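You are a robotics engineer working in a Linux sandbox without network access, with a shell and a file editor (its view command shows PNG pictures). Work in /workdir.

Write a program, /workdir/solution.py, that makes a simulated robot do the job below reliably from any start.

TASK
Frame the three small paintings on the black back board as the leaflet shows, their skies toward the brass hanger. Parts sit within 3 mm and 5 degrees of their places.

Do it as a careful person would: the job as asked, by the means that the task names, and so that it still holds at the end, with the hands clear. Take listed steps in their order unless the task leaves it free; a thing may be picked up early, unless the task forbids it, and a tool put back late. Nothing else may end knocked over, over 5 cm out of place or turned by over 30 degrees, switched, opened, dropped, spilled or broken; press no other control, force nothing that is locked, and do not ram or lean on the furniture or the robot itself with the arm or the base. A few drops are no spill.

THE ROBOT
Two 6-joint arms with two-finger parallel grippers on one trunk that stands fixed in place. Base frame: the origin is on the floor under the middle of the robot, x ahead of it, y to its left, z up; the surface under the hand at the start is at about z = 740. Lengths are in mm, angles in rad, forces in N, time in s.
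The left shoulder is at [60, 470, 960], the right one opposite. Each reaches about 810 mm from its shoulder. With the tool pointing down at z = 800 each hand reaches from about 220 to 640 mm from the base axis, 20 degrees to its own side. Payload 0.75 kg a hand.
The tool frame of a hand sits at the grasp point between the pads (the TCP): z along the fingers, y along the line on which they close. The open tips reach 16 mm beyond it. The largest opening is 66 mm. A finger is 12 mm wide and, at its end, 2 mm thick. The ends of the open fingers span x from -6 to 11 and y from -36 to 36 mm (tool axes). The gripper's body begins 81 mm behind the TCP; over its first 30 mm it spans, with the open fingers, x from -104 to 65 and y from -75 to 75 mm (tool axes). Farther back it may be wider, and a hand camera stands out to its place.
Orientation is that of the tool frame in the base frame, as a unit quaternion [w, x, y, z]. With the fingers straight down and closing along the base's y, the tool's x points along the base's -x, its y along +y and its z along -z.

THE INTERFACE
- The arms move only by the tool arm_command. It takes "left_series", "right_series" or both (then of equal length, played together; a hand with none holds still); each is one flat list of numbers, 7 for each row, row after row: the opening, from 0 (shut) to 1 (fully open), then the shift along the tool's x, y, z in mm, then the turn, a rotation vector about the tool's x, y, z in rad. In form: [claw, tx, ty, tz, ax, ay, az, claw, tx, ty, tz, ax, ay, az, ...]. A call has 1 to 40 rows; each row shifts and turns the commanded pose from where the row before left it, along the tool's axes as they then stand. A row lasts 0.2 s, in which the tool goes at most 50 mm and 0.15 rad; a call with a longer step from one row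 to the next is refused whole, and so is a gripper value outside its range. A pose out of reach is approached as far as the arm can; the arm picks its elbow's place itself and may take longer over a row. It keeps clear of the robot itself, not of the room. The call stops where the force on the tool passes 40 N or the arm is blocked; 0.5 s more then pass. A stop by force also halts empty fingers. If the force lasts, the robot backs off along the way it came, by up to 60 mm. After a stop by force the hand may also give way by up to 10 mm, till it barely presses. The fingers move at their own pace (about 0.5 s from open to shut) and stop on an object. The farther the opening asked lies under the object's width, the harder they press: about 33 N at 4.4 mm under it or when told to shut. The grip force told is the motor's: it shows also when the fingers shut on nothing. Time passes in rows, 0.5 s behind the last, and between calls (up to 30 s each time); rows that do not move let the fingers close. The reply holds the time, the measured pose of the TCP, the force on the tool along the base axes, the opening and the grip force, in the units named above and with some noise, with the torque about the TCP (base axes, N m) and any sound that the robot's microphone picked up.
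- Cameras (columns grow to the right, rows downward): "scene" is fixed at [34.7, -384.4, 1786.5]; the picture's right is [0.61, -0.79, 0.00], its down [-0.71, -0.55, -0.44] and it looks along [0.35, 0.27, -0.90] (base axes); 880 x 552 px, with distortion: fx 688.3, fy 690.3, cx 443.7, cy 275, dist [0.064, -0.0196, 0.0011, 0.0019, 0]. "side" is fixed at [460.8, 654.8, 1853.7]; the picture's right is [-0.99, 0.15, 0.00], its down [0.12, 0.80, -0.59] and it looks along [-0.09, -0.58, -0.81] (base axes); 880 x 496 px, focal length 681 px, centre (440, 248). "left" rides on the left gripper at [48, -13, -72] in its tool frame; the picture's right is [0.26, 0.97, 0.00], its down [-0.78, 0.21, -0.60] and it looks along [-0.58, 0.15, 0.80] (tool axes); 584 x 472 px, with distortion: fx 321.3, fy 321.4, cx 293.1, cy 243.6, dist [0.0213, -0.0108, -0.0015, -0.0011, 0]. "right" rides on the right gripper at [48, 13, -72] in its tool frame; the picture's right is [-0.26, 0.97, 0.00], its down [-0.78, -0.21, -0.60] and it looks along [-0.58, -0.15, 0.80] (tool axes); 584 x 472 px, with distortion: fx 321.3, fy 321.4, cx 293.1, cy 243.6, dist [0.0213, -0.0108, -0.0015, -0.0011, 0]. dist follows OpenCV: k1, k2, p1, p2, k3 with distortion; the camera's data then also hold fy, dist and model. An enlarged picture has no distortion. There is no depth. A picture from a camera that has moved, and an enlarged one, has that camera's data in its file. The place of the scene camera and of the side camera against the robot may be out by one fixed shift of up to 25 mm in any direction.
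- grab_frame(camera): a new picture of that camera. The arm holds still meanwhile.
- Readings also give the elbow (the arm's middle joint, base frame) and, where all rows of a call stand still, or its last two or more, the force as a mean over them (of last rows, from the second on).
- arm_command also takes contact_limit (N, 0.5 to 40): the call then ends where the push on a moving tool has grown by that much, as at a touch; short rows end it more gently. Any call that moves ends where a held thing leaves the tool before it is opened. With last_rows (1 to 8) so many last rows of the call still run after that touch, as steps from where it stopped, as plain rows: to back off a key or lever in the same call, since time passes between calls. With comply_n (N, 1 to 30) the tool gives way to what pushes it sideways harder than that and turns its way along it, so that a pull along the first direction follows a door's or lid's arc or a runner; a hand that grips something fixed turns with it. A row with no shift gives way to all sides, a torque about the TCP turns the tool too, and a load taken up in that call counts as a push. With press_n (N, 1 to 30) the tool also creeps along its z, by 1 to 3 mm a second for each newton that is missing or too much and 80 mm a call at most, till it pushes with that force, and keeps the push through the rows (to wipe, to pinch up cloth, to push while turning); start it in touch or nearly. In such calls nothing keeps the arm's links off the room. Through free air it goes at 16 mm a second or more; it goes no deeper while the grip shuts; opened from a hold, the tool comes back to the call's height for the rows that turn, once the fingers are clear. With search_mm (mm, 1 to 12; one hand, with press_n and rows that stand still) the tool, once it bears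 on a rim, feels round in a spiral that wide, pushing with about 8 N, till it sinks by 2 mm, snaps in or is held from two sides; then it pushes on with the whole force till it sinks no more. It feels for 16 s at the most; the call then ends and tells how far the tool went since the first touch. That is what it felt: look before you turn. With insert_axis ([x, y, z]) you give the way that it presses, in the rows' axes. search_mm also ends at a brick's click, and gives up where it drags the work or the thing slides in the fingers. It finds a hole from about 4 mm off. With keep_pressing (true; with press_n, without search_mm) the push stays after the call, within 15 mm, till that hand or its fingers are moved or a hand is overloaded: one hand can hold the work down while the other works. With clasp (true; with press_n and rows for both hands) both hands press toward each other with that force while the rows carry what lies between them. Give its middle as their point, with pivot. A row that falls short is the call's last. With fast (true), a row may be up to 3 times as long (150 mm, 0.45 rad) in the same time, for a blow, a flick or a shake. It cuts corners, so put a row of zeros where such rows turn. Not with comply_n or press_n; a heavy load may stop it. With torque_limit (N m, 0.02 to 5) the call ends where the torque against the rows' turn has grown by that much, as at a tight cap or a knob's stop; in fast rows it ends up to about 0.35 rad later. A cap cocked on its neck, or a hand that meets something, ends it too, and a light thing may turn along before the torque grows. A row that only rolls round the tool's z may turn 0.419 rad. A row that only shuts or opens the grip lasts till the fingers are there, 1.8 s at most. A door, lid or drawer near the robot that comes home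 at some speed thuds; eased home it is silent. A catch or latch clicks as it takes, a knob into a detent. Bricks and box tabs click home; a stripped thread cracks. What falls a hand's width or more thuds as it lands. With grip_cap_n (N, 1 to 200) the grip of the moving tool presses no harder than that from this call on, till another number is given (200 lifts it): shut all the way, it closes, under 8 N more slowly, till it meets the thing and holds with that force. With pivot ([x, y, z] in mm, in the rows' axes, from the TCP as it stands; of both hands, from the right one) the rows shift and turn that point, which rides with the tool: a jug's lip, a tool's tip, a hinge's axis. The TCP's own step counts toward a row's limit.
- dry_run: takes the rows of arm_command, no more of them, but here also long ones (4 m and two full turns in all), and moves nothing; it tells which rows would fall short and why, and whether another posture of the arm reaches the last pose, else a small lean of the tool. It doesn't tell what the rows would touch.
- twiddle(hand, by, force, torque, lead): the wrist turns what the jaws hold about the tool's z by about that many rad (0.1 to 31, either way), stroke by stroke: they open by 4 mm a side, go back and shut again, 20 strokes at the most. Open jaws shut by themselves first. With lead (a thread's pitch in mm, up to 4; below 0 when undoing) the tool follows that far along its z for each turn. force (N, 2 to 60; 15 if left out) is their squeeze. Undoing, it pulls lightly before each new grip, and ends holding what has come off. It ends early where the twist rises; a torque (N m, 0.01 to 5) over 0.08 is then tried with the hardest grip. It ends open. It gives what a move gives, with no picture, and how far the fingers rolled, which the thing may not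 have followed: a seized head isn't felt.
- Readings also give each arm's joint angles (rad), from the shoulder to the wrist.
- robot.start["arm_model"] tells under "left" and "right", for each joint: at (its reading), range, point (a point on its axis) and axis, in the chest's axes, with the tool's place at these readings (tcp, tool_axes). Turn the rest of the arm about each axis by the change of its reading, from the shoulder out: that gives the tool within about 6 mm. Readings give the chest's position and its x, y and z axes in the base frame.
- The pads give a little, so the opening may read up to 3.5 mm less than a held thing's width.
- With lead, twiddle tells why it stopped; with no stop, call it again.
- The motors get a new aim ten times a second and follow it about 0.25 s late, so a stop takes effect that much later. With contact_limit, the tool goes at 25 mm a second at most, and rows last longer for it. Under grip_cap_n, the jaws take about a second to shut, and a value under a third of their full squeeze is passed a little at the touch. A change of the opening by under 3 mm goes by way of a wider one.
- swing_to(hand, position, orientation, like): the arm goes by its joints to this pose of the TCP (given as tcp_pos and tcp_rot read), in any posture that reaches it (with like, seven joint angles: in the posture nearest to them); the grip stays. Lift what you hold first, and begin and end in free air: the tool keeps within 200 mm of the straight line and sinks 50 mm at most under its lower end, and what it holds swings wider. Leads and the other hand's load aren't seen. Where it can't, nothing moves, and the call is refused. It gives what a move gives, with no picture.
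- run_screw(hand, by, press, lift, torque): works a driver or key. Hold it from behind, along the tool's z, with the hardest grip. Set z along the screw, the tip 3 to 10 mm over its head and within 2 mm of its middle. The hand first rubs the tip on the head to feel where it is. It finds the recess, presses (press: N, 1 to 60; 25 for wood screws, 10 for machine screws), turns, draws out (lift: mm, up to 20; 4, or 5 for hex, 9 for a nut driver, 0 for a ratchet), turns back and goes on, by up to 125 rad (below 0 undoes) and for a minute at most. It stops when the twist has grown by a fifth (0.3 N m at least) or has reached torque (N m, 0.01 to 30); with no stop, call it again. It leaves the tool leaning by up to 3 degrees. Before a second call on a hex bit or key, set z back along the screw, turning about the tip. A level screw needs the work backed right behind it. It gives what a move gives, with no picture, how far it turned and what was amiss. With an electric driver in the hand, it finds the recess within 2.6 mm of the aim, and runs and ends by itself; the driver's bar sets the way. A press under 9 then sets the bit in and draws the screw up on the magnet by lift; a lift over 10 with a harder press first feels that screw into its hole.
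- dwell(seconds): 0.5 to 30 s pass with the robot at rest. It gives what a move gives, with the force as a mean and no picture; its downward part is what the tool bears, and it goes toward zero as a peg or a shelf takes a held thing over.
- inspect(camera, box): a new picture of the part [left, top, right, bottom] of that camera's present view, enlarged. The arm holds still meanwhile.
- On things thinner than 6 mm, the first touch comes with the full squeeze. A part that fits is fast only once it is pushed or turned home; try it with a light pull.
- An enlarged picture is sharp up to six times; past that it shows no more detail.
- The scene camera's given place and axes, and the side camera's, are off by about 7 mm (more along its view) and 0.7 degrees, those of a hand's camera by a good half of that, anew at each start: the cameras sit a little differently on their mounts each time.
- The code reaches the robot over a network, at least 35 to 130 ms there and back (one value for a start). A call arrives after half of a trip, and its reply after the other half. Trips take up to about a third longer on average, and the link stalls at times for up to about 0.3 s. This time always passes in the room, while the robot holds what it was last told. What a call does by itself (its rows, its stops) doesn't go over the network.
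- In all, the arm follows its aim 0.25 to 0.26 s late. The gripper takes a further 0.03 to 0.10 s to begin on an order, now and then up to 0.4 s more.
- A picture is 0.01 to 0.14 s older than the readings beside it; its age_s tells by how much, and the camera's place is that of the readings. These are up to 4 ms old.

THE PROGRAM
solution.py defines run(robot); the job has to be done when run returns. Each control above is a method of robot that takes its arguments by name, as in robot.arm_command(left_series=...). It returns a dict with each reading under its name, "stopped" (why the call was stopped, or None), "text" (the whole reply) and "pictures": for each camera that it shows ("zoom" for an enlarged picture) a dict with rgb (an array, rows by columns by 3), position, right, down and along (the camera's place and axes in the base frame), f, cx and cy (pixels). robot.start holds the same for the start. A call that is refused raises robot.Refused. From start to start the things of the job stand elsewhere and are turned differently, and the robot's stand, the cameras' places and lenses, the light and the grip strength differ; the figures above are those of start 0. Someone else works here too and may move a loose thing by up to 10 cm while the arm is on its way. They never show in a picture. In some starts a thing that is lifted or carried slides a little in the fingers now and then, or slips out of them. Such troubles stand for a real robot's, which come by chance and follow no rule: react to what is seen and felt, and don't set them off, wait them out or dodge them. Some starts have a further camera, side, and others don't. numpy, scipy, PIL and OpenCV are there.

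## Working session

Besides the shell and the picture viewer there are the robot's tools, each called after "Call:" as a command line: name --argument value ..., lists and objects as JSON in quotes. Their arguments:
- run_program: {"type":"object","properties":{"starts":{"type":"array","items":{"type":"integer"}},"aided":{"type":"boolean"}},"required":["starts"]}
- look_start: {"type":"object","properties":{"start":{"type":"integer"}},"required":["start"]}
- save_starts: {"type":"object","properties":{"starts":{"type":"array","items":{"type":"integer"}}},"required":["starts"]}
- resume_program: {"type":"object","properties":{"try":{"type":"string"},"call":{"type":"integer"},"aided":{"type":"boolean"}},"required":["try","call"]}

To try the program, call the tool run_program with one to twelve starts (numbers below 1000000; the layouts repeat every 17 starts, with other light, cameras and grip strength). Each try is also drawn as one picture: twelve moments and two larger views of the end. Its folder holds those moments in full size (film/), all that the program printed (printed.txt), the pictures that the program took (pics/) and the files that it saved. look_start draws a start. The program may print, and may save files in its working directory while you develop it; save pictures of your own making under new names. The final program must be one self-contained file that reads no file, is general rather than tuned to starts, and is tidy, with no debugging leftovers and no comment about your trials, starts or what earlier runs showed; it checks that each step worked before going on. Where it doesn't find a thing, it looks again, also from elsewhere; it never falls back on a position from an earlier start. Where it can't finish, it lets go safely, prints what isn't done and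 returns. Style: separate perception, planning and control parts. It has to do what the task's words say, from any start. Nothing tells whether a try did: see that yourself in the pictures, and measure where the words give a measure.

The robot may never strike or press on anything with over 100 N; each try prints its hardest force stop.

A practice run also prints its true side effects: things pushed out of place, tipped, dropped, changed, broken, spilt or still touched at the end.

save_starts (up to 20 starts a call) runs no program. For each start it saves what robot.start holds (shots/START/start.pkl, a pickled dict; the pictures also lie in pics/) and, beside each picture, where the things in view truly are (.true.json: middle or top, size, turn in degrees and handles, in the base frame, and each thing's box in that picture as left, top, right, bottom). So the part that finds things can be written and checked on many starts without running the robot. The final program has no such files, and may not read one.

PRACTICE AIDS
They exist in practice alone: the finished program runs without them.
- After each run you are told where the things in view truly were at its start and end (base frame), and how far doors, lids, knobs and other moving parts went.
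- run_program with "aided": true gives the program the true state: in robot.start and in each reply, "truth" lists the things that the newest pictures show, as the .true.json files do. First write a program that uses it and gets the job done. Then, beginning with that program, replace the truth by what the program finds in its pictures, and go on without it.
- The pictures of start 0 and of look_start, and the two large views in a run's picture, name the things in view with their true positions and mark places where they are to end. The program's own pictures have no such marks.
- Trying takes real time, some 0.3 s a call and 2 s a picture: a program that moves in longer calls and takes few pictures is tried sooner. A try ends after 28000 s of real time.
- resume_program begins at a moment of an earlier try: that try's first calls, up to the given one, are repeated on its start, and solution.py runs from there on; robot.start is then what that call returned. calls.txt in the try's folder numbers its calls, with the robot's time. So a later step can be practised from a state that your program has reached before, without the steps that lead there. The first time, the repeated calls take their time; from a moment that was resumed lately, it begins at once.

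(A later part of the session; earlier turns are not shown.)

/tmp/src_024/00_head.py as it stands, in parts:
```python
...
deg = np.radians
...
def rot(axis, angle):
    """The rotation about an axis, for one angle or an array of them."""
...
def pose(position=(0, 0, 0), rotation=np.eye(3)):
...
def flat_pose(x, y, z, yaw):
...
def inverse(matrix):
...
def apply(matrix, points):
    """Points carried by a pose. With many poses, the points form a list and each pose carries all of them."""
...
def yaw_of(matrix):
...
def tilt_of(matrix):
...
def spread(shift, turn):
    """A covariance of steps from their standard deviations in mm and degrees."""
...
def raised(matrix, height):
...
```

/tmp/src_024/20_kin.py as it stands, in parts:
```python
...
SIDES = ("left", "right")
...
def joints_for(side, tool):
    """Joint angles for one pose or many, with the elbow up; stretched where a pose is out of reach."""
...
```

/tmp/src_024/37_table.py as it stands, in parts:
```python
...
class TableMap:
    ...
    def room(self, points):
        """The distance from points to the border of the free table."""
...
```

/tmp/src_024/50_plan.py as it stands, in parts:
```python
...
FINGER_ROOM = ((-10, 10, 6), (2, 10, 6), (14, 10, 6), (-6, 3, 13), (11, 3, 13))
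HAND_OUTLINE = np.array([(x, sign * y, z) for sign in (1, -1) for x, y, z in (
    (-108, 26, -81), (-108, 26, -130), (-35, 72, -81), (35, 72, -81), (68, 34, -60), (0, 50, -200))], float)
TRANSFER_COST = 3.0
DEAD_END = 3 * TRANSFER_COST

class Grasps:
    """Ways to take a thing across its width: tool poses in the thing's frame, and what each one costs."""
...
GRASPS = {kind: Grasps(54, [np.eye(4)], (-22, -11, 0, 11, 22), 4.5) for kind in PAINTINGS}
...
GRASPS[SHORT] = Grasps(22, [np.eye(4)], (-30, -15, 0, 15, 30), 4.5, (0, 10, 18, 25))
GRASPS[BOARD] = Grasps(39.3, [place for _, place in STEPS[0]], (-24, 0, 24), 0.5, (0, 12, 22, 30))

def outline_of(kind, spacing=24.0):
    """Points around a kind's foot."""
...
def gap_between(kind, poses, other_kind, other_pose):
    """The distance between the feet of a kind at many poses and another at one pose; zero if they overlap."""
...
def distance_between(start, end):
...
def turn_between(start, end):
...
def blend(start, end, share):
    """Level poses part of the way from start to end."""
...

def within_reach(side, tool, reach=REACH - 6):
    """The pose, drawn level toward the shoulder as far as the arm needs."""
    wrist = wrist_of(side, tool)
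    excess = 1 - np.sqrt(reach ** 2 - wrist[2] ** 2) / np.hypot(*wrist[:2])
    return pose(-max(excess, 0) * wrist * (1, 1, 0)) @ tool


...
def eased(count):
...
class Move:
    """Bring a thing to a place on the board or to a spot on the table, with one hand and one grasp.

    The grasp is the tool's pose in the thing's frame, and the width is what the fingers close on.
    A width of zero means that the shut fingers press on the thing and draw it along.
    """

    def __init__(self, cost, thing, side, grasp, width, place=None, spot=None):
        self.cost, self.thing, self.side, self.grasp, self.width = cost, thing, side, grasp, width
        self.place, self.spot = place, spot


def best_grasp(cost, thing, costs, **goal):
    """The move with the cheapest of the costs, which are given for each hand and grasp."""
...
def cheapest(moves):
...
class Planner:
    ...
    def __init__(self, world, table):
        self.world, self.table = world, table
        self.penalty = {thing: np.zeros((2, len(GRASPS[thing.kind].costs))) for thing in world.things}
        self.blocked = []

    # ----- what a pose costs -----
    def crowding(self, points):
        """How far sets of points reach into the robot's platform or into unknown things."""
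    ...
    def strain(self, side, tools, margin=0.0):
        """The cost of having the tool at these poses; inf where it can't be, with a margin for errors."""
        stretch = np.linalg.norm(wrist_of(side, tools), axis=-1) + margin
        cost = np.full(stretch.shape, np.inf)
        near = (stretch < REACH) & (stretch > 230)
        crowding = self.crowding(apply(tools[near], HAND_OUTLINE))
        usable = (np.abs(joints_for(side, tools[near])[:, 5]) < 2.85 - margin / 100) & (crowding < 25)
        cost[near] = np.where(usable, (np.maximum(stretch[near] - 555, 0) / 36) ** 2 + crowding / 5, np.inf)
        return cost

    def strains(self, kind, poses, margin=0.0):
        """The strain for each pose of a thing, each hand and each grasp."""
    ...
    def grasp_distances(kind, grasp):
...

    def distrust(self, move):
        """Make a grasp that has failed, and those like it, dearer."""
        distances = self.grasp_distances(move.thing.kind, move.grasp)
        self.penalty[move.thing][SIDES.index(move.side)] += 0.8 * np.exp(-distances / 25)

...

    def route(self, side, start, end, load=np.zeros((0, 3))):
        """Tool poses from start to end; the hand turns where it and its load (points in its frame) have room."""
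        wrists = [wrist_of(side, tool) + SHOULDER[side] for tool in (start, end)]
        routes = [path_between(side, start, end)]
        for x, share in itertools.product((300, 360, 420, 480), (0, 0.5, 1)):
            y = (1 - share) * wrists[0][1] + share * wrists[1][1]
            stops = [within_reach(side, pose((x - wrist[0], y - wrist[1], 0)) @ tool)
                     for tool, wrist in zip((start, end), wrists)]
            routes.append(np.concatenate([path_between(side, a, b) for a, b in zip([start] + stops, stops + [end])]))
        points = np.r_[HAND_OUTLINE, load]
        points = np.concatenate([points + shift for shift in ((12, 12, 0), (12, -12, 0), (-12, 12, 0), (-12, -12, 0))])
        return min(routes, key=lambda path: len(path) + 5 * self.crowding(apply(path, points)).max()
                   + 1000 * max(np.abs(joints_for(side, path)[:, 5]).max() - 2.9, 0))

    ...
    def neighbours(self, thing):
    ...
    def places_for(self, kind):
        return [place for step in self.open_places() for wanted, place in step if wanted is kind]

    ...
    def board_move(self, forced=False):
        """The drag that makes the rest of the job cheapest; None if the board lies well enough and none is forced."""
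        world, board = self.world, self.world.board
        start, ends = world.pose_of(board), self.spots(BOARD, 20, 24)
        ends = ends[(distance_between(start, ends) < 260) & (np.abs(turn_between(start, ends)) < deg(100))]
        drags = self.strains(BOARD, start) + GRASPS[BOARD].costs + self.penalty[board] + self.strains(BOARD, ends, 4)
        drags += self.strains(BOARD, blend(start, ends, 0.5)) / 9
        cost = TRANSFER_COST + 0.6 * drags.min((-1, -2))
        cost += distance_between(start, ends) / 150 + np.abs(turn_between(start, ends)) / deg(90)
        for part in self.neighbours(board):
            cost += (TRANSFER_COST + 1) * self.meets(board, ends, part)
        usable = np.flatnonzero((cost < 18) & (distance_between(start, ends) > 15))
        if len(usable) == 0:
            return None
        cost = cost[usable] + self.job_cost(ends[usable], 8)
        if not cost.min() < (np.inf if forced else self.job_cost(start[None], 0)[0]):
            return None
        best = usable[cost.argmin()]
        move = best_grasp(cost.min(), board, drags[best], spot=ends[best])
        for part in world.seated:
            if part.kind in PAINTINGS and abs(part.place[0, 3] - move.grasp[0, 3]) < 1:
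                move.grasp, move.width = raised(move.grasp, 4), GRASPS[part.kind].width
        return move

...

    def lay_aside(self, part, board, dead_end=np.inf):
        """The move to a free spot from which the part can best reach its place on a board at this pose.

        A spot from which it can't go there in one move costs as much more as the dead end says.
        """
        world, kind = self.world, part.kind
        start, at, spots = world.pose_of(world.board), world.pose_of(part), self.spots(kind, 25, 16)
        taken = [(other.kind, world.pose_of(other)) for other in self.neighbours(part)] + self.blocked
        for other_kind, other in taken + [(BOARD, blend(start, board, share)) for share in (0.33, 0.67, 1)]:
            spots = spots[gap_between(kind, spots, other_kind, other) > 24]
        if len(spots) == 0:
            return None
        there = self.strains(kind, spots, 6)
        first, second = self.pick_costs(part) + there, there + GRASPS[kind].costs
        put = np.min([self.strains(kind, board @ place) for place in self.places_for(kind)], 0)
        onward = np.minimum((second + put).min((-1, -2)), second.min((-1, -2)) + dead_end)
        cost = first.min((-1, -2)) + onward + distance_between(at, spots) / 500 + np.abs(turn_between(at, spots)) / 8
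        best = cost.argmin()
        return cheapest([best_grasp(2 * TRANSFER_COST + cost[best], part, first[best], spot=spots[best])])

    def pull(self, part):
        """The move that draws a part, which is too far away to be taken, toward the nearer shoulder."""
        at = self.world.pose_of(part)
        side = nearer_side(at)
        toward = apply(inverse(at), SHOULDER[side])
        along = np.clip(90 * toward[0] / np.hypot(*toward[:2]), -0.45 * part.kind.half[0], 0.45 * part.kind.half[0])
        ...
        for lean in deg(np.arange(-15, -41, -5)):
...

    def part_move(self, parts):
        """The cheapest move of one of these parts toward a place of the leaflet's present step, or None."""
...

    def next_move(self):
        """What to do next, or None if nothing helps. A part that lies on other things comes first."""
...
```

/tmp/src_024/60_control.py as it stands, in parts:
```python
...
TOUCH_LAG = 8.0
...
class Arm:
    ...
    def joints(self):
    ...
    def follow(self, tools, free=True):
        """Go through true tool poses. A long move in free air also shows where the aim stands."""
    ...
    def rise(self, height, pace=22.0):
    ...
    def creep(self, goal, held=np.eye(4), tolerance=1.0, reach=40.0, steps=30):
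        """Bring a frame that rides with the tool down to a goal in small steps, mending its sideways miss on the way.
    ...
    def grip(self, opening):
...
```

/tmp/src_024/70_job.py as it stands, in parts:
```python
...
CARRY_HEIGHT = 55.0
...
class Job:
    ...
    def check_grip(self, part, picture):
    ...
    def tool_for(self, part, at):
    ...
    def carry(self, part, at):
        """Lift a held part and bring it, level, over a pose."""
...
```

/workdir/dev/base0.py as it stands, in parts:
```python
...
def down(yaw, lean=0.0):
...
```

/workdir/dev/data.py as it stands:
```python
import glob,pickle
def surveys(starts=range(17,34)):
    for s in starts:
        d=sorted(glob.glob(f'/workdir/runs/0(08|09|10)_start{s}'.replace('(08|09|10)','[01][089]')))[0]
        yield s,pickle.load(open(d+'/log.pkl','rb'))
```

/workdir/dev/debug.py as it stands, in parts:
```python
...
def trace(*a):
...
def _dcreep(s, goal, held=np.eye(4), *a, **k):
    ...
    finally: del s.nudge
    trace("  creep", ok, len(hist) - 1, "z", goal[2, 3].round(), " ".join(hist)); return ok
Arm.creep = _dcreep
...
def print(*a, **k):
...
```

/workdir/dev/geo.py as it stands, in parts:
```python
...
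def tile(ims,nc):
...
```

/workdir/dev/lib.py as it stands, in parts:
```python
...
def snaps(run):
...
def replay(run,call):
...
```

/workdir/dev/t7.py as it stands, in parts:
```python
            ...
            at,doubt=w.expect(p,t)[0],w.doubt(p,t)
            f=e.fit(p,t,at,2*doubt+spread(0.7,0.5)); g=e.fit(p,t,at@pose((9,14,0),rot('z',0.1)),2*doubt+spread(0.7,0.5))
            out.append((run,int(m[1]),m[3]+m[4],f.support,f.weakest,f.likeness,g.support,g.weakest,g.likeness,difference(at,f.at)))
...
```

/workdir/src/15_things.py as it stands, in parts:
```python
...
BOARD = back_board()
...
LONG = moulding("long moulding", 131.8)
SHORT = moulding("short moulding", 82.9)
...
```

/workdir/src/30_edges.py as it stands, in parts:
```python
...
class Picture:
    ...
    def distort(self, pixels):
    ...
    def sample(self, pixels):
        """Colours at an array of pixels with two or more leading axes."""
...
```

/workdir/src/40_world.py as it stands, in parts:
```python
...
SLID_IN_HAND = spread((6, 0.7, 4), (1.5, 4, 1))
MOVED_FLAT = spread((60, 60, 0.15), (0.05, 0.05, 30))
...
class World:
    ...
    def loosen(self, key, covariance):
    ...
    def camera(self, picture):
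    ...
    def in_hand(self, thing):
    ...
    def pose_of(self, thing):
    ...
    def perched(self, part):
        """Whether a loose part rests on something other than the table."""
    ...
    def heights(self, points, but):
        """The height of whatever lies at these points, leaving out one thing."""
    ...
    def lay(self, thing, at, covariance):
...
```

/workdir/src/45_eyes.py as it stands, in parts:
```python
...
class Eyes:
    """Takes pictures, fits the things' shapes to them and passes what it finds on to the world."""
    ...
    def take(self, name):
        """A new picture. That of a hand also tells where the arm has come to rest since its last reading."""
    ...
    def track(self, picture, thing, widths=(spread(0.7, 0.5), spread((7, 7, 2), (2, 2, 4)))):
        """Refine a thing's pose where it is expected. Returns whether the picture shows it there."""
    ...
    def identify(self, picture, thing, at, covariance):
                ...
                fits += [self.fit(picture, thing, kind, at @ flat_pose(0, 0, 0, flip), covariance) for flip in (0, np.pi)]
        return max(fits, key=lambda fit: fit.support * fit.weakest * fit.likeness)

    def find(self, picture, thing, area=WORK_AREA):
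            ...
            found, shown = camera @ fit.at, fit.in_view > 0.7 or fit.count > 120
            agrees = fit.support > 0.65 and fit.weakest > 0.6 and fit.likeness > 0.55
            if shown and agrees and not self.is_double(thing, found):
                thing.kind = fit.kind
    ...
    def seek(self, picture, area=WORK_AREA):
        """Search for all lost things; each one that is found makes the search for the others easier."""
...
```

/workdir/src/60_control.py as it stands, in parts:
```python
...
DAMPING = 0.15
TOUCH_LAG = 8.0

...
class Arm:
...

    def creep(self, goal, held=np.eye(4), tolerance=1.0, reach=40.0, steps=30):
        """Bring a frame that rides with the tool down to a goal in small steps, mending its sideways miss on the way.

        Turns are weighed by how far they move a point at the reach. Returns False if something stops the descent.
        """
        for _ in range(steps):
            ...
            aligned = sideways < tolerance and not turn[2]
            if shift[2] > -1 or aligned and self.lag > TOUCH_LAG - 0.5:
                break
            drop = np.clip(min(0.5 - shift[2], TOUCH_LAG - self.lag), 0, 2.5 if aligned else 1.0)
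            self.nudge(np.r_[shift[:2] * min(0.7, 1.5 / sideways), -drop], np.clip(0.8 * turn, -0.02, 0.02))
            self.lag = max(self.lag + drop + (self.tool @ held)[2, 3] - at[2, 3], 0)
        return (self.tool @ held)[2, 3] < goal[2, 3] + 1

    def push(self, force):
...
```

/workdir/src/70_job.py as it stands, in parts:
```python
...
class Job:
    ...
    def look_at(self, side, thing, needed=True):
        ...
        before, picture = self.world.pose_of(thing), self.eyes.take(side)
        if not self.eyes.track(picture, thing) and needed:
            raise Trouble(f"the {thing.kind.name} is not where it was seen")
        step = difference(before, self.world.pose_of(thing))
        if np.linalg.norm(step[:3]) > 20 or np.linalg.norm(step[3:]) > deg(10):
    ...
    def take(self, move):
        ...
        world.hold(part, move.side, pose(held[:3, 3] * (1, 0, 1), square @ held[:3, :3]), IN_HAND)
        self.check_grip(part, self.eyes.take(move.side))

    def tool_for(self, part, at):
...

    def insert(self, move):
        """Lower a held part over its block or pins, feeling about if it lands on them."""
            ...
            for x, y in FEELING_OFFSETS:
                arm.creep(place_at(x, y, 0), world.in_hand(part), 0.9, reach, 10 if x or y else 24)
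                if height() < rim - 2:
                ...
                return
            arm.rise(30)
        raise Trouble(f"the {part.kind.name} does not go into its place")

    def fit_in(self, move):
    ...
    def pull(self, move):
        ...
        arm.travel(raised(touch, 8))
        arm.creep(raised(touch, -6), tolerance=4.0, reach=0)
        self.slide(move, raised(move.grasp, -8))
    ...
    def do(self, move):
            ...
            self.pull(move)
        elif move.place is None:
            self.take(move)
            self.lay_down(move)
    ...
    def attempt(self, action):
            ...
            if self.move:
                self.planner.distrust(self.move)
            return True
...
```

```bash
cd /workdir && sed -i 's/e.fit(p,t,at/e.fit(p,t,t.kind,at/g' dev/t7.py && sed -i 's/e.fit(p,t,at/e.fit(p,t,t.kind,at/g' dev/t8.py && cat > dev/t5.py <<'E'
from lib import *
run=sys.argv[1]
for call in map(int,sys.argv[2:]):
    e,w,p=replay(run,call); print(call,p.name,p.focal[0].round(),[t.kind.name for t in w.lost])
    _f=Eyes.fit
    def fit(s,pic,th,kind,at,cov):
        f=_f(s,pic,th,kind,at,cov); T=w.camera(pic)@f.at
        if f.support>0.55 and f.likeness>0.4: print('  ',th.kind.name,([kind.upright]+kind.upright.rolled).index(kind),T[:3,3].round(),np.degrees(yaw_of(T)).round(),'tilt %.0f sup %.2f wk %.2f n %.0f lk %.2f v %.2f'%(np.degrees(tilt_of(T)),f.support,f.weakest,f.count,f.likeness,f.in_view))
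        return f
    Eyes.fit=fit; t0=time.time()
    lost=w.lost; e.seek(p); Eyes.fit=_f
    for t in lost: print(' ->',t.kind.name,t.known,([t.kind.upright]+t.kind.upright.rolled).index(t.kind),w.pose_of(t)[:3,3],np.degrees(yaw_of(w.pose_of(t))),'%.1fs'%(time.time()-t0))
E
python3 -c "
import pickle; s=pickle.load(open('runs/024_start38/snaps.pkl','rb')); print([(k,v['name']) for k,v in s.items() if k>625])"; python3 dev/t5.py 024_start38 627 630 650 652 654 656 658 660 662 664
```

```text
[(627, 'scene'), (628, 'scene'), (629, 'scene'), (630, 'scene'), (631, 'scene'), (632, 'scene'), (633, 'scene'), (634, 'scene'), (635, 'scene'), (636, 'side'), (637, 'side'), (638, 'side'), (639, 'side'), (640, 'side'), (641, 'side'), (642, 'side'), (644, 'left'), (646, 'left'), (650, 'right'), (652, 'right'), (654, 'right'), (656, 'right'), (658, 'right'), (660, 'right'), (662, 'right'), (664, 'right'), (676, 'right'), (680, 'right'), (683, 'right'), (688, 'right'), (699, 'right'), (704, 'right'), (709, 'scene'), (710, 'scene'), (711, 'scene'), (712, 'scene'), (713, 'scene'), (714, 'scene'), (715, 'scene'), (716, 'scene'), (717, 'side'), (718, 'side'), (719, 'side'), (720, 'side'), (721, 'side'), (722, 'side'), (723, 'side'), (725, 'left'), (727, 'left'), (731, 'right'), (733, 'right'), (735, 'right'), (737, 'right'), (739, 'right'), (741, 'right')]
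627 scene 693.0 ['short moulding']
   short moulding 1 [ 527. -285.  744.] 166.0 tilt 0 sup 0.69 wk 0.39 n 9 lk 0.78 v 1.00
   short moulding 1 [ 527. -285.  744.] -14.0 tilt 0 sup 0.80 wk 0.39 n 16 lk 0.63 v 1.00
   short moulding 2 [ 522. -283.  738.] 165.0 tilt 0 sup 1.00 wk 1.00 n 21 lk 0.78 v 1.00
   short moulding 2 [ 522. -283.  738.] -15.0 tilt 0 sup 0.95 wk 0.94 n 17 lk 0.77 v 1.00
   short moulding 3 [ 527. -286.  738.] 166.0 tilt 0 sup 0.60 wk 0.27 n 14 lk 0.68 v 1.00
   short moulding 3 [ 531. -286.  743.] -14.0 tilt 0 sup 0.87 wk 0.42 n 22 lk 0.73 v 1.00
 -> short moulding True 2 [ 521.01 -283.04  740.  ] 165.4491247178422 0.5s
630 scene 3538.0 ['short moulding']
   short moulding 1 [ 507. -284.  809.] -14.0 tilt 8 sup 0.84 wk 0.49 n 226 lk 0.55 v 1.00
   short moulding 2 [ 516. -283.  755.] 166.0 tilt 2 sup 0.99 wk 0.99 n 199 lk 0.77 v 1.00
   short moulding 2 [ 515. -284.  757.] -14.0 tilt 3 sup 0.98 wk 0.93 n 213 lk 0.77 v 1.00
   short moulding 3 [ 515. -282.  747.] 166.0 tilt 7 sup 0.82 wk 0.11 n 162 lk 0.58 v 1.00
   short moulding 3 [ 514. -285.  775.] -14.0 tilt 0 sup 0.68 wk 0.08 n 105 lk 0.67 v 1.00
 -> short moulding True 2 [ 521.67 -283.52  740.01] 165.79050185083358 1.0s
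650 right 321.0 ['short moulding']
   short moulding 2 [831. 152. 744.] 19.0 tilt 1 sup 0.61 wk 0.62 n 8 lk 0.42 v 1.00
   short moulding 2 [831. 152. 744.] -161.0 tilt 1 sup 0.58 wk 0.58 n 9 lk 0.51 v 1.00
   short moulding 0 [359. -93. 761.] -178.0 tilt 23 sup 0.86 wk 0.43 n 44 lk 0.66 v 0.82
   short moulding 1 [362. -83. 774.] -177.0 tilt 28 sup 0.64 wk 0.36 n 22 lk 0.54 v 0.90
   short moulding 1 [366. -98. 770.] 1.0 tilt 39 sup 0.66 wk 0.41 n 43 lk 0.51 v 0.86
   short moulding 2 [363. -93. 765.] -178.0 tilt 18 sup 0.77 wk 0.57 n 43 lk 0.54 v 0.84
   short moulding 2 [363. -93. 765.] 2.0 tilt 18 sup 0.74 wk 0.53 n 41 lk 0.53 v 0.84
   short moulding 3 [359. -93. 761.] -178.0 tilt 22 sup 0.84 wk 0.55 n 39 lk 0.52 v 0.82
   short moulding 3 [757.  82. 742.] 69.0 tilt 1 sup 0.80 wk 0.82 n 11 lk 0.40 v 0.75
 -> short moulding False 0 [ 524.92 -242.51  740.  ] 138.24983999942327 1.9s
652 right 321.0 ['short moulding']
   short moulding 1 [812. 153. 735.] 23.0 tilt 1 sup 0.62 wk 0.59 n 8 lk 0.41 v 1.00
   short moulding 2 [816. 152. 740.] 23.0 tilt 3 sup 0.55 wk 0.57 n 10 lk 0.42 v 1.00
   short moulding 1 [762.  38. 740.] -172.0 tilt 2 sup 0.61 wk 0.62 n 16 lk 0.40 v 1.00
   short moulding 2 [493. 182. 748.] -69.0 tilt 0 sup 0.65 wk 0.56 n 5 lk 0.70 v 0.20
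   short moulding 2 [829.  93. 738.] -108.0 tilt 2 sup 0.71 wk 0.64 n 20 lk 0.51 v 1.00
   short moulding 2 [829.  96. 739.] 71.0 tilt 2 sup 0.57 wk 0.43 n 18 lk 0.51 v 1.00
   short moulding 3 [826. 106. 745.] 70.0 tilt 2 sup 0.69 wk 0.62 n 18 lk 0.54 v 1.00
 -> short moulding False 0 [ 524.92 -242.51  740.  ] 138.24983999942327 1.6s
654 right 321.0 ['short moulding']
   short moulding 0 [ 516. -278.  733.] -15.0 tilt 4 sup 0.79 wk 0.38 n 35 lk 0.58 v 1.00
   short moulding 0 [ 516. -283.  743.] 165.0 tilt 2 sup 0.64 wk 0.47 n 29 lk 0.50 v 1.00
   short moulding 1 [ 525. -282.  739.] -15.0 tilt 1 sup 0.75 wk 0.66 n 32 lk 0.66 v 1.00
   short moulding 1 [ 521. -286.  745.] 164.0 tilt 1 sup 0.66 wk 0.50 n 23 lk 0.65 v 1.00
   short moulding 2 [ 520. -284.  743.] -14.0 tilt 1 sup 0.98 wk 0.89 n 36 lk 0.69 v 1.00
   short moulding 2 [ 518. -285.  745.] 166.0 tilt 2 sup 0.98 wk 0.88 n 42 lk 0.84 v 1.00
   short moulding 3 [ 524. -278.  733.] -15.0 tilt 2 sup 0.87 wk 0.21 n 36 lk 0.75 v 1.00
   short moulding 3 [ 518. -283.  740.] 165.0 tilt 2 sup 0.80 wk 0.24 n 36 lk 0.68 v 1.00
 -> short moulding True 2 [ 522.78 -283.83  740.01] 165.74366776354915 0.5s
656 right 321.0 ['short moulding']
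   short moulding 0 [ 531. -279.  719.] -14.0 tilt 1 sup 0.83 wk 0.10 n 64 lk 0.55 v 0.96
   short moulding 1 [ 522. -281.  732.] -14.0 tilt 1 sup 0.70 wk 0.11 n 51 lk 0.54 v 0.93
   short moulding 1 [ 519. -284.  749.] 165.0 tilt 3 sup 0.79 wk 0.16 n 45 lk 0.73 v 0.92
   short moulding 2 [ 521. -284.  744.] -14.0 tilt 1 sup 1.00 wk 1.00 n 64 lk 0.80 v 0.93
   short moulding 2 [ 520. -283.  743.] 166.0 tilt 2 sup 1.00 wk 1.00 n 74 lk 0.80 v 0.92
   short moulding 3 [ 526. -279.  720.] -15.0 tilt 4 sup 0.90 wk 0.21 n 65 lk 0.70 v 0.93
   short moulding 3 [ 518. -281.  729.] 166.0 tilt 3 sup 0.86 wk 0.37 n 62 lk 0.68 v 0.90
 -> short moulding True 2 [ 522.03 -283.45  740.  ] 165.75098839630073 0.6s
658 right 321.0 ['short moulding']
   short moulding 1 [ 237. -629.  753.] 89.0 tilt 3 sup 0.73 wk 0.29 n 65 lk 0.61 v 0.67
   short moulding 2 [ 371. -735.  735.] 93.0 tilt 4 sup 0.67 wk 0.68 n 35 lk 0.45 v 1.00
   short moulding 3 [ 366. -729.  737.] 92.0 tilt 4 sup 0.68 wk 0.21 n 29 lk 0.42 v 1.00
   short moulding 1 [ 545. -705.  750.] -3.0 tilt 2 sup 0.69 wk 0.69 n 12 lk 0.52 v 0.79
 -> short moulding False 0 [ 524.92 -242.51  740.  ] 138.24983999942327 1.9s
660 right 321.0 ['short moulding']
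   short moulding 1 [ 539. -747.  753.] 89.0 tilt 1 sup 0.68 wk 0.53 n 30 lk 0.50 v 0.99
   short moulding 0 [ 637. -328.  754.] 65.0 tilt 2 sup 1.00 wk 1.00 n 16 lk 0.44 v 0.12
   short moulding 2 [ 637. -328.  746.] -116.0 tilt 0 sup 0.65 wk 0.55 n 6 lk 0.45 v 0.20
 -> short moulding False 0 [ 524.92 -242.51  740.  ] 138.24983999942327 1.9s
662 right 321.0 ['short moulding']
   short moulding 0 [ 541. -282.  720.] -14.0 tilt 0 sup 0.69 wk 0.32 n 64 lk 0.55 v 0.86
   short moulding 0 [ 538. -283.  728.] 166.0 tilt 3 sup 0.62 wk 0.43 n 56 lk 0.56 v 0.83
   short moulding 1 [ 533. -296.  771.] -14.0 tilt 3 sup 0.79 wk 0.15 n 87 lk 0.60 v 0.83
   short moulding 2 [ 540. -289.  744.] -14.0 tilt 1 sup 0.88 wk 0.22 n 82 lk 0.56 v 0.86
   short moulding 2 [ 533. -286.  741.] 166.0 tilt 3 sup 0.92 wk 0.24 n 83 lk 0.72 v 0.83
   short moulding 3 [ 539. -283.  721.] -14.0 tilt 5 sup 0.88 wk 0.37 n 78 lk 0.71 v 0.86
   short moulding 3 [ 536. -286.  730.] 166.0 tilt 3 sup 0.81 wk 0.47 n 71 lk 0.76 v 0.83
   short moulding 1 [ 538. -316.  749.] 2.0 tilt 9 sup 0.59 wk 0.32 n 50 lk 0.40 v 0.92
   short moulding 2 [ 776. -300.  737.] -1.0 tilt 0 sup 0.58 wk 0.13 n 12 lk 0.41 v 1.00
   short moulding 0 [ 607. -557.  751.] 107.0 tilt 0 sup 1.00 wk 1.00 n 14 lk 0.85 v 0.13
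   short moulding 0 [ 607. -557.  749.] -73.0 tilt 1 sup 1.00 wk 1.00 n 17 lk 0.98 v 0.13
 -> short moulding False 0 [ 524.92 -242.51  740.  ] 138.24983999942327 2.0s
664 right 321.0 ['short moulding']
   short moulding 2 [ 540. -289.  741.] -14.0 tilt 1 sup 0.82 wk 0.18 n 145 lk 0.57 v 0.70
   short moulding 2 [ 536. -291.  744.] 166.0 tilt 3 sup 0.72 wk 0.19 n 80 lk 0.61 v 0.68
   short moulding 3 [ 541. -283.  729.] -14.0 tilt 6 sup 0.77 wk 0.40 n 78 lk 0.66 v 0.67
   short moulding 3 [ 538. -287.  737.] 166.0 tilt 2 sup 0.84 wk 0.35 n 65 lk 0.75 v 0.67
 -> short moulding False 0 [ 524.92 -242.51  740.  ] 138.24983999942327 3.0s
```

```bash
cd /workdir && cat > dev/t9.py <<'E'
from lib import *
ims=[]
for call in (630,656,654):
  for flip in (0,1):
    e,w,p=replay('024_start38',call); th=w.lost[0]
    at=inverse(w.camera(p))@flat_pose(521.7,-283.5,740,deg(165.8+180*flip))
    f=e.fit(p,th,SHORT.rolled[1],at,spread((3,3,3),(0.8,0.8,2))); s=f.samples
    px=p.distort(s.pixels); c=px.mean(0); h=np.ptp(px,axis=0).max()*0.6; k=500/(2*h)
    im=cv2.warpAffine(p.raw[:,:,::-1],np.array([[k,0,250-k*(c[0]-.5)],[0,k,250-k*(c[1]-.5)]]),(500,500),flags=cv2.INTER_CUBIC)
    if flip==0: ims.append(im.copy())
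    for q,a,so in zip(p.distort(s.pixels+s.normal*(s.found*s.agrees)[:,None]),s.agrees,s.solid): cv2.circle(im,tuple(np.rint((q-c)*k+250).astype(int)),1,((255,255,0) if so else (0,255,0)) if a else (0,0,255),-1)
    ims.append(im); print(call,flip,f.support,f.count,f.likeness,(s.solid==1).sum(),s.agrees[s.solid==1].sum())
cv2.imwrite('v/a.png',np.vstack([np.hstack(ims[i:i+3]) for i in (0,3,6)]))
E
python3 dev/t9.py
```

```text
630 0 0.9889145170500869 198.19937554948734 0.7718412 0 0
630 1 0.9844183359196966 213.8061788132687 0.80533564 158 140
656 0 1.0000000000000002 74.81827185176526 0.8439917 0 0
656 1 0.995482014535266 63.54537590504604 0.7831011 44 43
654 0 0.9831901437515251 41.66061570958693 0.8456537 0 0
654 1 0.9806503185156127 35.79635956715411 0.67549115 23 23
```

View /workdir/v/a.png

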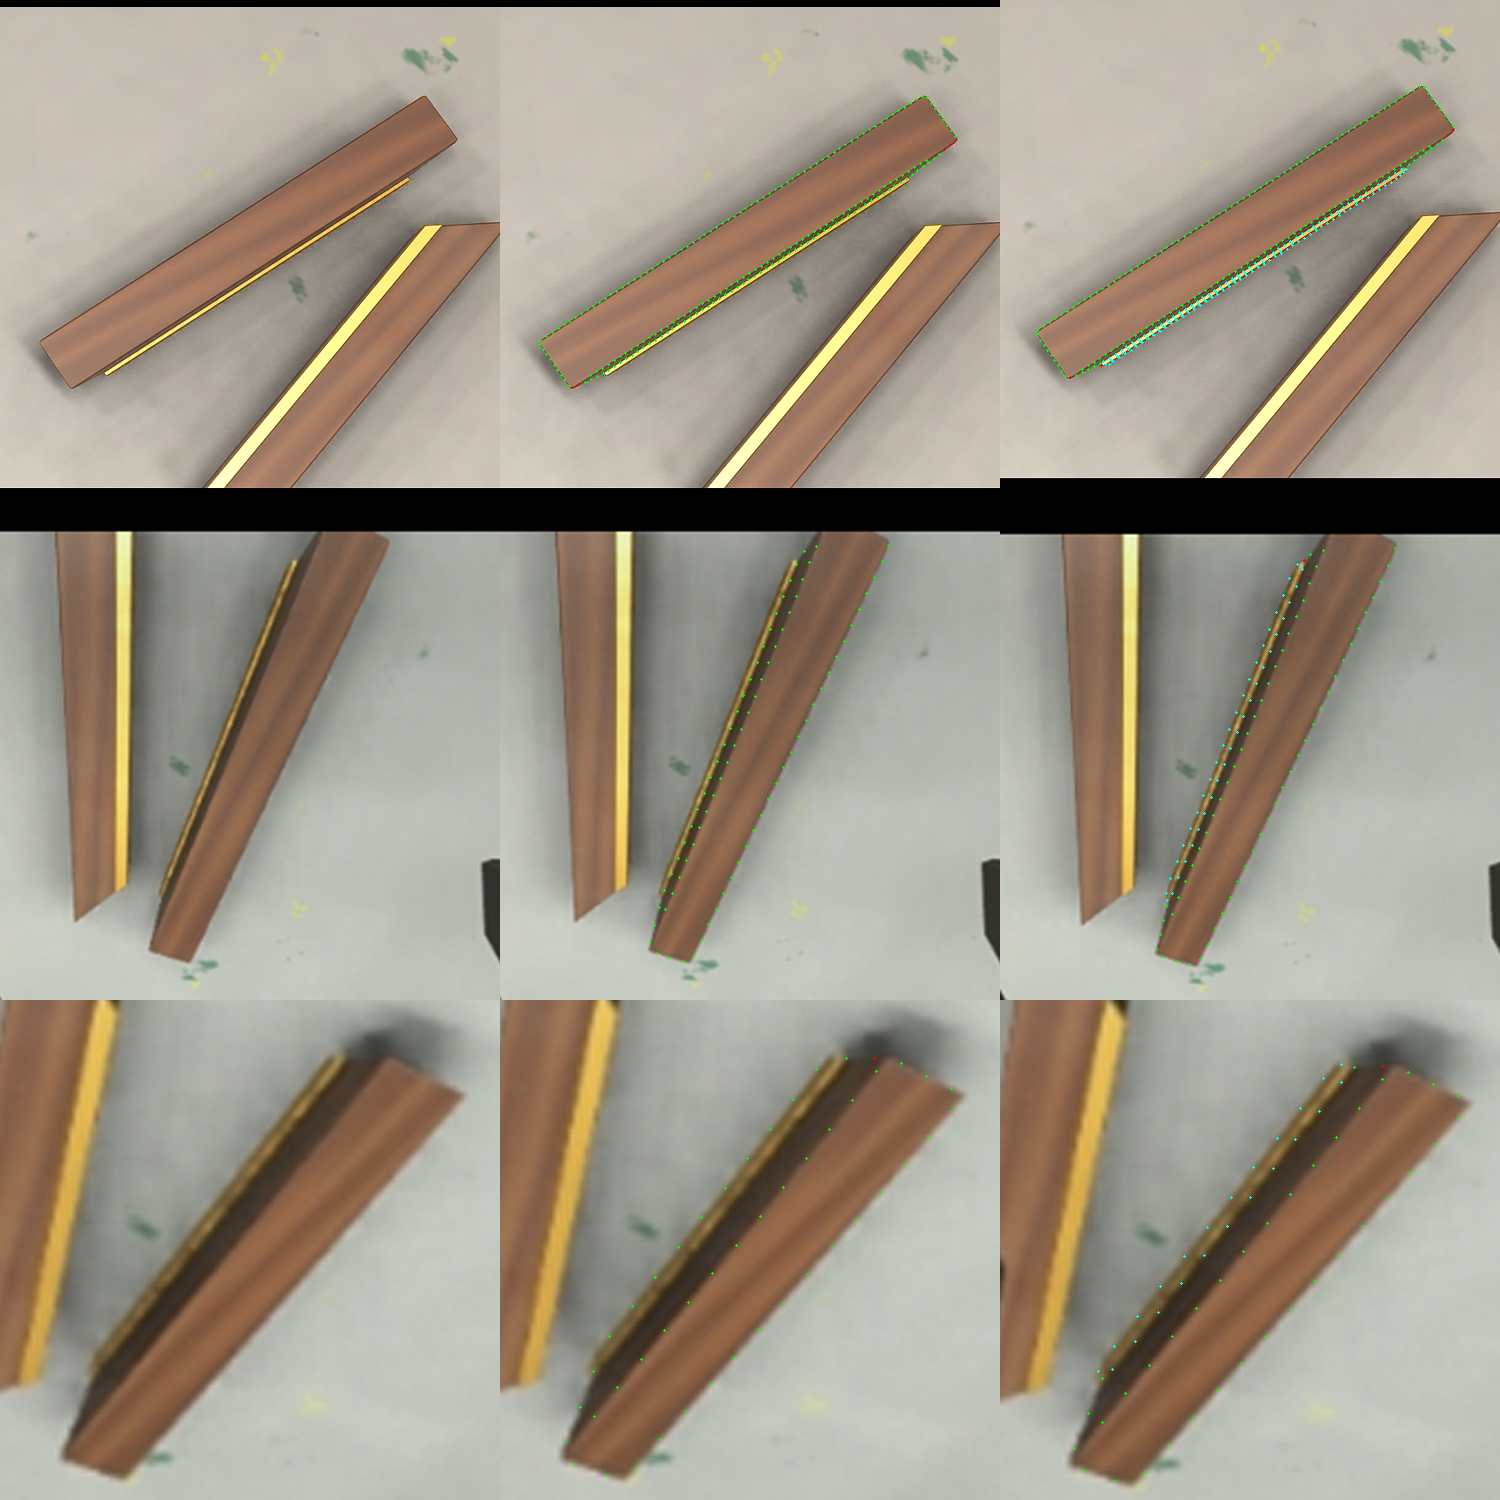

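```bash
cd /workdir && cat > dev/ed.py <<'E'
def sub(f,a,b,n=1):
    s=open('/workdir/src/'+f).read(); assert s.count(a)>=1,(f,a); assert n==0 or s.count(a)==n,(f,a,s.count(a)); open('/workdir/src/'+f,'w').write(s.replace(a,b))
def between(f,a,b,new):
    s=open('/workdir/src/'+f).read(); i=s.index(a); j=s.index(b,i) if b else len(s); open('/workdir/src/'+f,'w').write(s[:i]+new+s[j:])
E
python3 - <<'E'
import sys; sys.path.insert(0,'dev')
from ed import *
open('src/35_search.py','a').write('''

def gilding(picture, samples):
    """From 1 to -1, whether the picture shows gold where a lip or the hanger (the second solid) should be in view."""
    if samples is None or (samples.solid == 1).sum() < 4:
        return 0.0
    across = samples.pixels[:, None] + samples.normal[:, None] * np.arange(-2.0, 3.0)[:, None]
    colours = picture.sample(across[samples.solid == 1])
    gold, burnt = (colours @ (-0.4, 1.0, -0.6) > 9).any(1), (colours > picture.white).all(-1).any(1)
    return np.where(gold, 1, np.where(burnt, 0, -1)).mean()

''')
sub('45_eyes.py','''        return max(fits, key=lambda fit: fit.support * fit.weakest * fit.likeness)
''','''        return max(fits, key=lambda fit: fit.support * fit.weakest * fit.likeness * (2 + gilding(picture, fit.samples)))
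''')
sub('45_eyes.py','''            agrees = fit.support > 0.65 and fit.weakest > 0.6 and fit.likeness > 0.55
''','''            support, weakest = (0.65, 0.6) if fit.kind is upright else (0.8, 0.7)
            agrees = fit.support > support and fit.weakest > weakest and fit.likeness > 0.55 and fit.count > 12
''')
# ---------- planning
sub('50_plan.py','''GRASPS[BOARD] = ''','''GRASPS.update({kind: Grasps(2 * kind.half[1], [np.eye(4)], (-30, -15, 0, 15, 30), 10, (0, 10))
               for kind in LONG.rolled + SHORT.rolled})
GRASPS[BOARD] = ''')
sub('50_plan.py','''def within_reach(''','''def tipped(kind, share):
    """A kind's pose in its own frame when it is tipped over its +y edge by a share of the full angle."""
    edge = (0, kind.half[1], 0)
    return pose(edge, rot("x", -share * TIPPING_ANGLE)) @ inverse(pose(edge))


def within_reach(''')
sub('50_plan.py','TRANSFER_COST = 3.0\n','TIPPING_ANGLE = deg(54)\nTRANSFER_COST = 3.0\n')
sub('50_plan.py','''        self.penalty = {thing: np.zeros((2, len(GRASPS[thing.kind].costs))) for thing in world.things}
        self.blocked = []
''','''        self.failures, self.blocked = [], []
''')
between('50_plan.py','    def distrust(','    def route(','''    def grasp_costs(self, thing):
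        """What each hand and grasp costs on a thing; those that have failed, and their like, are dearer."""
        costs = np.tile(GRASPS[thing.kind].costs, (len(SIDES), 1))
        for move in self.failures:
            if move.thing is thing:
                costs[SIDES.index(move.side)] += 0.8 * np.exp(-self.grasp_distances(thing.kind, move.grasp) / 25)
        return costs

    def pick_costs(self, thing):
        """The cost of taking a thing where it lies, for each hand and grasp. A held thing keeps its grasp."""
        world, grasps = self.world, GRASPS[thing.kind]
        if thing.holder:
            cost = np.full((len(SIDES), len(grasps.costs)), np.inf)
            grasp = self.grasp_distances(thing.kind, inverse(world.in_hand(thing))).argmin()
            cost[SIDES.index(thing.holder), grasp] = 0
            return cost
        at = world.pose_of(thing)
        cost = self.grasp_costs(thing) + self.strains(thing.kind, at)
        if thing is not world.board:
            points = apply(at @ grasps.tools, [(x, sign * (grasps.opening / 2 + y), z)
                                               for sign in (1, -1) for x, y, z in FINGER_ROOM])
            cost += np.clip(world.heights(points, thing) - points[..., 2], 0, 3).max(1)
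        return cost

''')
sub('50_plan.py','GRASPS[BOARD].costs + self.penalty[board]','self.grasp_costs(board)')
sub('50_plan.py','in step if wanted is kind]','in step if wanted is kind.upright]')
sub('50_plan.py','''        crowding = self.crowding(apply(tools[near], HAND_OUTLINE))
        usable = (np.abs(joints_for(side, tools[near])[:, 5]) < 2.85 - margin / 100) & (crowding < 25)
''','''        crowding, joints = self.crowding(apply(tools[near], HAND_OUTLINE)), joints_for(side, tools[near])
        usable = (np.abs(joints[:, 5]) < 2.85 - margin / 100) & (np.abs(joints[:, 4] - 1.2) < 0.9) & (crowding < 25)
''')
between('50_plan.py','    def lay_aside(','        if len(spots) == 0:','''    def is_free(self, part, spots, board):
        """Whether a part at each spot keeps clear of the other things, and of the board on its way to a pose."""
        world = self.world
        taken = [(other.kind, world.pose_of(other)) for other in self.neighbours(part)] + self.blocked
        taken += [(BOARD, blend(world.pose_of(world.board), board, share)) for share in (0.33, 0.67, 1)]
        return np.min([gap_between(part.kind, spots, kind, at) for kind, at in taken], 0) > 24

    def lay_aside(self, part, board, dead_end=np.inf):
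        """The move to a free spot from which the part can best reach its place on a board at this pose.

        A spot from which it can't go there in one move costs as much more as the dead end says.
        """
        kind, at, spots = part.kind, self.world.pose_of(part), self.spots(part.kind, 25, 16)
        spots = spots[self.is_free(part, spots, board)]
''')
sub('50_plan.py','''    def pull(self, part):''','''    def roll_back(self, part):
        """The move that tips a rolled moulding over, at a spot with room beside it for the slanted hand."""
        kind, at, spots = part.kind, self.world.pose_of(part), self.spots(part.kind, 25, 16)
        spots = spots[self.table.room(apply(spots @ pose((0, 30, 0)), outline_of(kind))).min(-1) > 22]
        for shift in (0, 50, 100, 140):
            spots = spots[self.is_free(part, spots @ pose((0, shift, 0)), self.world.pose_of(self.world.board))]
        if len(spots) == 0:
            return None
        costs = self.pick_costs(part) + sum(self.strains(kind, spots @ tipped(kind, share), 25) for share in (0, 0.5, 1))
        costs += self.strains(kind, spots @ tipped(kind, 1) @ pose((0, 0, 60)))
        cost = costs.min((-1, -2)) + distance_between(at, spots) / 500 + np.abs(turn_between(at, spots)) / 8
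        best = cost.argmin()
        return cheapest([best_grasp(TRANSFER_COST + cost[best], part, costs[best], spot=spots[best], tip=True)])

    def pull(self, part):''')
sub('50_plan.py','''place=None, spot=None):
        self.cost, self.thing, self.side, self.grasp, self.width = cost, thing, side, grasp, width
        self.place, self.spot = place, spot''','''place=None, spot=None, tip=False):
        self.cost, self.thing, self.side, self.grasp, self.width = cost, thing, side, grasp, width
        self.place, self.spot, self.tip = place, spot, tip''')
sub('50_plan.py','''    """Bring a thing to a place on the board or to a spot on the table, with one hand and one grasp.
''','''    """With one hand and one grasp, bring a thing to a place on the board, or to a spot to lie or be tipped over.
''')
between('50_plan.py','    def next_move(','        due = [','''    def rescue(self, part):
        """The move for a part that has fallen onto other things or has rolled over."""
        move = self.part_move([part]) if part.kind is part.kind.upright else self.roll_back(part)
        return move or self.lay_aside(part, self.world.pose_of(self.world.board), DEAD_END) or self.pull(part)

    def next_move(self):
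        """What to do next, or None if nothing helps. Fallen parts come first, from the top down."""
        world = self.world
        fallen = [part for part in world.parts if world.perched(part) or part.loose and part.kind is not part.kind.upright]
        for move in filter(None, map(self.rescue, sorted(fallen, key=lambda part: -world.pose_of(part)[2, 3]))):
            return move
''')
sub('70_job.py','self.planner.distrust(self.move)','self.planner.failures.append(self.move)')
# ---------- control
sub('60_control.py','tolerance=1.0, reach=40.0, steps=30):','tolerance=1.0, reach=40.0, steps=30, lag=FIRM_LAG):')
sub('60_control.py','self.lag > TOUCH_LAG - 0.5','self.lag > lag - 0.5')
sub('60_control.py','TOUCH_LAG - self.lag','lag - self.lag')
sub('60_control.py','TOUCH_LAG = 8.0','LIGHT_LAG, FIRM_LAG = 8.0, 14.0')
sub('60_control.py','''        """Bring a frame that rides with the tool down to a goal in small steps, mending its sideways miss on the way.

        Turns are weighed by how far they move a point at the reach. Returns False if something stops the descent.
''','''        """Bring a frame that rides with the tool down to a goal in small steps, mending its sideways miss on the way.

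        Turns are weighed by how far they move a point at the reach. The descent ends early at the given lag.
''')
sub('60_control.py','''        return (self.tool @ held)[2, 3] < goal[2, 3] + 1
''','')
sub('70_job.py','0.9, reach, 10 if x or y else 24)','0.9, reach, 10 if x or y else 24, LIGHT_LAG)')
sub('70_job.py','tolerance=4.0, reach=0)','tolerance=4.0, reach=0, lag=LIGHT_LAG)')
sub('70_job.py','''            arm.rise(30)
        raise''','''            arm.rise(30)
            world.loosen(part, SLID_IN_HAND / 4)
        raise''')
sub('70_job.py','''    def insert(self, move):''','''    def tip_over(self, move):
        """Tip a held moulding over its edge till it falls on by itself, and draw the fingers out."""
        world, arm, part = self.world, self.arms[move.side], move.thing
        self.carry(part, move.spot)
        arm.follow([self.tool_for(part, raised(move.spot @ tipped(part.kind, share), CARRY_HEIGHT - 35 * share))
                    for share in eased(18)])
        arm.creep(move.spot @ tipped(part.kind, 1), world.in_hand(part), 5.0, 200)
        world.lay(part, move.spot, MOVED_FLAT)
        part.known, self.survey_due = False, True
        arm.grip(move.width + 6)
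        arm.follow([arm.tool @ pose((0, 0, -50 * share)) for share in eased(14)])

    def insert(self, move):''')
sub('70_job.py','''        elif move.place is None:
''','''        elif move.tip:
            self.take(move)
            self.tip_over(move)
        elif move.place is None:
''')
sub('70_job.py','''        if not self.eyes.track(picture, thing) and needed:
''','''        if not self.eyes.track(picture, thing) and needed:
            thing.known = thing is self.world.board
''')
sub('70_job.py','''        self.check_grip(part, self.eyes.take(move.side))
''','''        if not move.tip:
            self.check_grip(part, self.eyes.take(move.side))
''')
s=open('dev/debug.py').read()
s=s.replace('trace("  creep", ok,','trace("  creep", (s.tool @ held)[2, 3] < goal[2, 3] + 1,')
open('dev/debug.py','w').write(s)
E
python3 dev/t5.py 024_start38 627 630 654 656 | grep -- '->'; cat dev/p7.py; python3 dev/build.py debug
```

```text
 -> short moulding True 2 [ 521.01 -283.04  740.  ] 165.4491247178422 0.5s
 -> short moulding True 2 [ 512.74 -283.69  763.8 ] -13.860277511710661 1.0s
 -> short moulding True 2 [ 522.78 -283.83  740.01] 165.74366776354915 0.5s
 -> short moulding True 2 [ 522.1  -283.46  740.01] -14.344217130885863 0.5s
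from lib import *
LAY=pickle.load(open('lay.pkl','rb'))
def setup(s):
    room,depth,TR=LAY[s]; m=TableMap.__new__(TableMap); m._room,m._depth=room,depth
    w=World()
    for n,T in TR: w.lay([t for t in w.things if t.kind.name==n and not t.known][0],T,LIES_FLAT)
    return w,Planner(w,m)
def desc(mv):
    g=mv.grasp; lean=np.degrees(np.arcsin(g[2,0]))
    return '%s%s%+.0f'%(mv.thing.kind.name[:2],mv.side[0].upper(),lean)+('' if mv.spot is None else '->(%.0f,%.0f,%.0f)'%(*mv.spot[:2,3],np.degrees(yaw_of(mv.spot))))
if __name__=='__main__':
  for s in map(int,sys.argv[1:]):
    w,p=setup(s); t0=time.time(); b=w.pose_of(w.board); line='%d (%.0f,%.0f,%.0f): '%(s,*b[:2,3],np.degrees(yaw_of(b)))
    for i in range(20):
        if not p.open_places(): break
        mv=p.next_move()
        if mv is None: line+=' STUCK'; break
        line+=' '+('PULL' if mv.width==0 else '')+desc(mv)
        if mv.place is not None: mv.thing.place=mv.place
        else: w.lay(mv.thing,mv.spot,LIES_FLAT)
    print(line,'%.0fs'%(time.time()-t0),flush=True)
2133 lines
```

```bash
cd /workdir && cat >> dev/t9.py <<'E'
for call in (630,656,654,637,638,639,640,641,642):
    e,w,p=replay('024_start38',call); th=w.lost[0]
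    for flip in (0,1):
        at=inverse(w.camera(p))@flat_pose(521.7,-283.5,740,deg(165.8+180*flip))
        f=e.fit(p,th,SHORT.rolled[1],at,spread((5,5,5),(0.8,0.8,2))); s=f.samples
        if s is None or (s.solid==1).sum()<4: continue
        across = s.pixels[:, None] + s.normal[:, None] * np.arange(-2.0, 3.0)[:, None]
        c=p.sample(across[s.solid==1]); print(call,flip,'sup %.2f'%f.support,np.percentile((c@(-0.4,1,-0.6)).max(1),(10,50,90)),gilding(p,s))
E
python3 dev/t9.py | tail -n +7; cd dev; python3 p7.py 17 18 19 20 21 22 23 24 25 26 27 28 29 30 31 32 33
```

```text
630 1 sup 0.98 [17.71 33.28 43.9 ] 1.0
656 1 sup 1.00 [11.78 14.23 16.42] 1.0
654 1 sup 0.98 [ 7.77  9.76 12.05] 0.30434782608695654
17 (421,-138,-70):  foL+0->(365,40,23) foR+10 laL+0->(365,40,-158) laR+10 fiL+18->(365,40,-158) fiR+10 loR+0 loR+0 shR+0 shR+0 11s
18 (497,-87,-5):  baR+0->(460,-40,60) fiL+10 laL-18 foL+18->(315,140,90) foR+25 loR+0 loR-10 shR+0 shR+0->(315,40,-90) shL-10 8s
19 (435,-130,-90):  laR+0 fiL+0->(265,40,90) fiR+0 foL+0->(290,40,45) foR+0 loR+0 loR+0 shR+0 PULLshR-20->(511,-167,101) shR+10 5s
20 (515,6,-172):  loL+0->(315,240,-90) baL+12->(400,0,180) fiL+0 laL-10 foL+18 loL+0 loR+0 shR+0 shR+25 13s
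21 (519,-79,-112):  loR+0->(340,-385,-90) baR+0->(360,-80,-90) foL+0 laL+18 fiL+10->(315,140,-90) fiR+25 loR+0 loR+0 shR+0 shR+10 12s
22 (544,-167,22):  baR+0->(460,-200,0) laL+0->(390,90,-158) laR+18 foL+10->(390,90,23) foR+18 fiL+18->(390,90,23) fiR+18 loR+0 loR+18 shR+0 shR+10 9s
23 (509,-47,-85):  baR+12->(480,20,-105) foL-10 laL+10 fiL+25 loL+0 loR+18 shR+0 shR+0->(340,15,68) shL+0 7s
24 (528,-23,-97):  loR+0->(290,-310,90) baR+12->(440,0,-120) foL-10 laL-10 fiL+18 loR-10 loR+10 shR+0 shR-10->(340,90,68) shL+0 12s
25 (515,-70,-85):  loR+0->(290,-260,-90) baR+0->(400,-20,180) fiL+0 laL+10 foL+18 loR+0 loR-10 shR+0 shR-18 12s
26 (479,-100,-97):  loR+0->(290,-260,-67) baR+0->(380,0,0) foL+0 laL+0 fiL-10 loR+0 loR+0->(340,-460,135) loR-18 shR+0 shR+18 16s
27 (499,-87,-86):  baR+0->(460,-100,-90) laL+0->(315,140,90) laR+25 foL+0->(465,140,-135) foL+25 PULLfiL-30->(598,274,24) fiL+0->(390,115,45) fiR+25 loR+0 loR+10 shR+0 shR+18 13s
28 (506,-137,15):  baR+0->(460,-180,-15) laL+0->(390,15,-90) laR+10 foL+0->(390,15,-90) foR+10 PULLfiL-15->(499,146,-150) fiL+0->(390,15,90) fiR+10 loR+0 loR+0 shR+0 shR+0 14s
29 (467,2,5):  loR+0->(265,-260,-90) baR+0->(360,-20,0) laL+0 foL+10 fiL+10 loR+0 loR+10 shR+0 shR+18 18s
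30 (521,-10,-178):  laL+0->(340,290,0) baL+12->(400,100,105) laL+0 fiL+0 foL+10 loL-10 loR+10 shR+10 shR+0->(340,-110,-67) shL-18 12s
31 (576,-31,-8):  shR-10->(615,-460,23) baR+22->(520,-220,-15) laL+10->(465,15,90) laR+18 PULLfiL-25->(587,335,112) fiL+10->(465,15,90) fiR+18 PULLfoL-30->(589,310,66) foL+10->(465,40,68) foR+18 loR+0 loR+0 shR+0 shR+10 13s
32 (479,-41,-75):  loR+0->(565,-310,-113) baR-12->(400,-40,0) foL-10 laL+10 fiL+25 loR+0 loR+10 shR+0 shR+18 11s
33 (462,-90,-75):  loR+0->(265,-260,90) baR+0->(360,-20,0) foL+0 laL+0 fiL+10 loR+0 loR+10 shR+0 shR+10 15s
```

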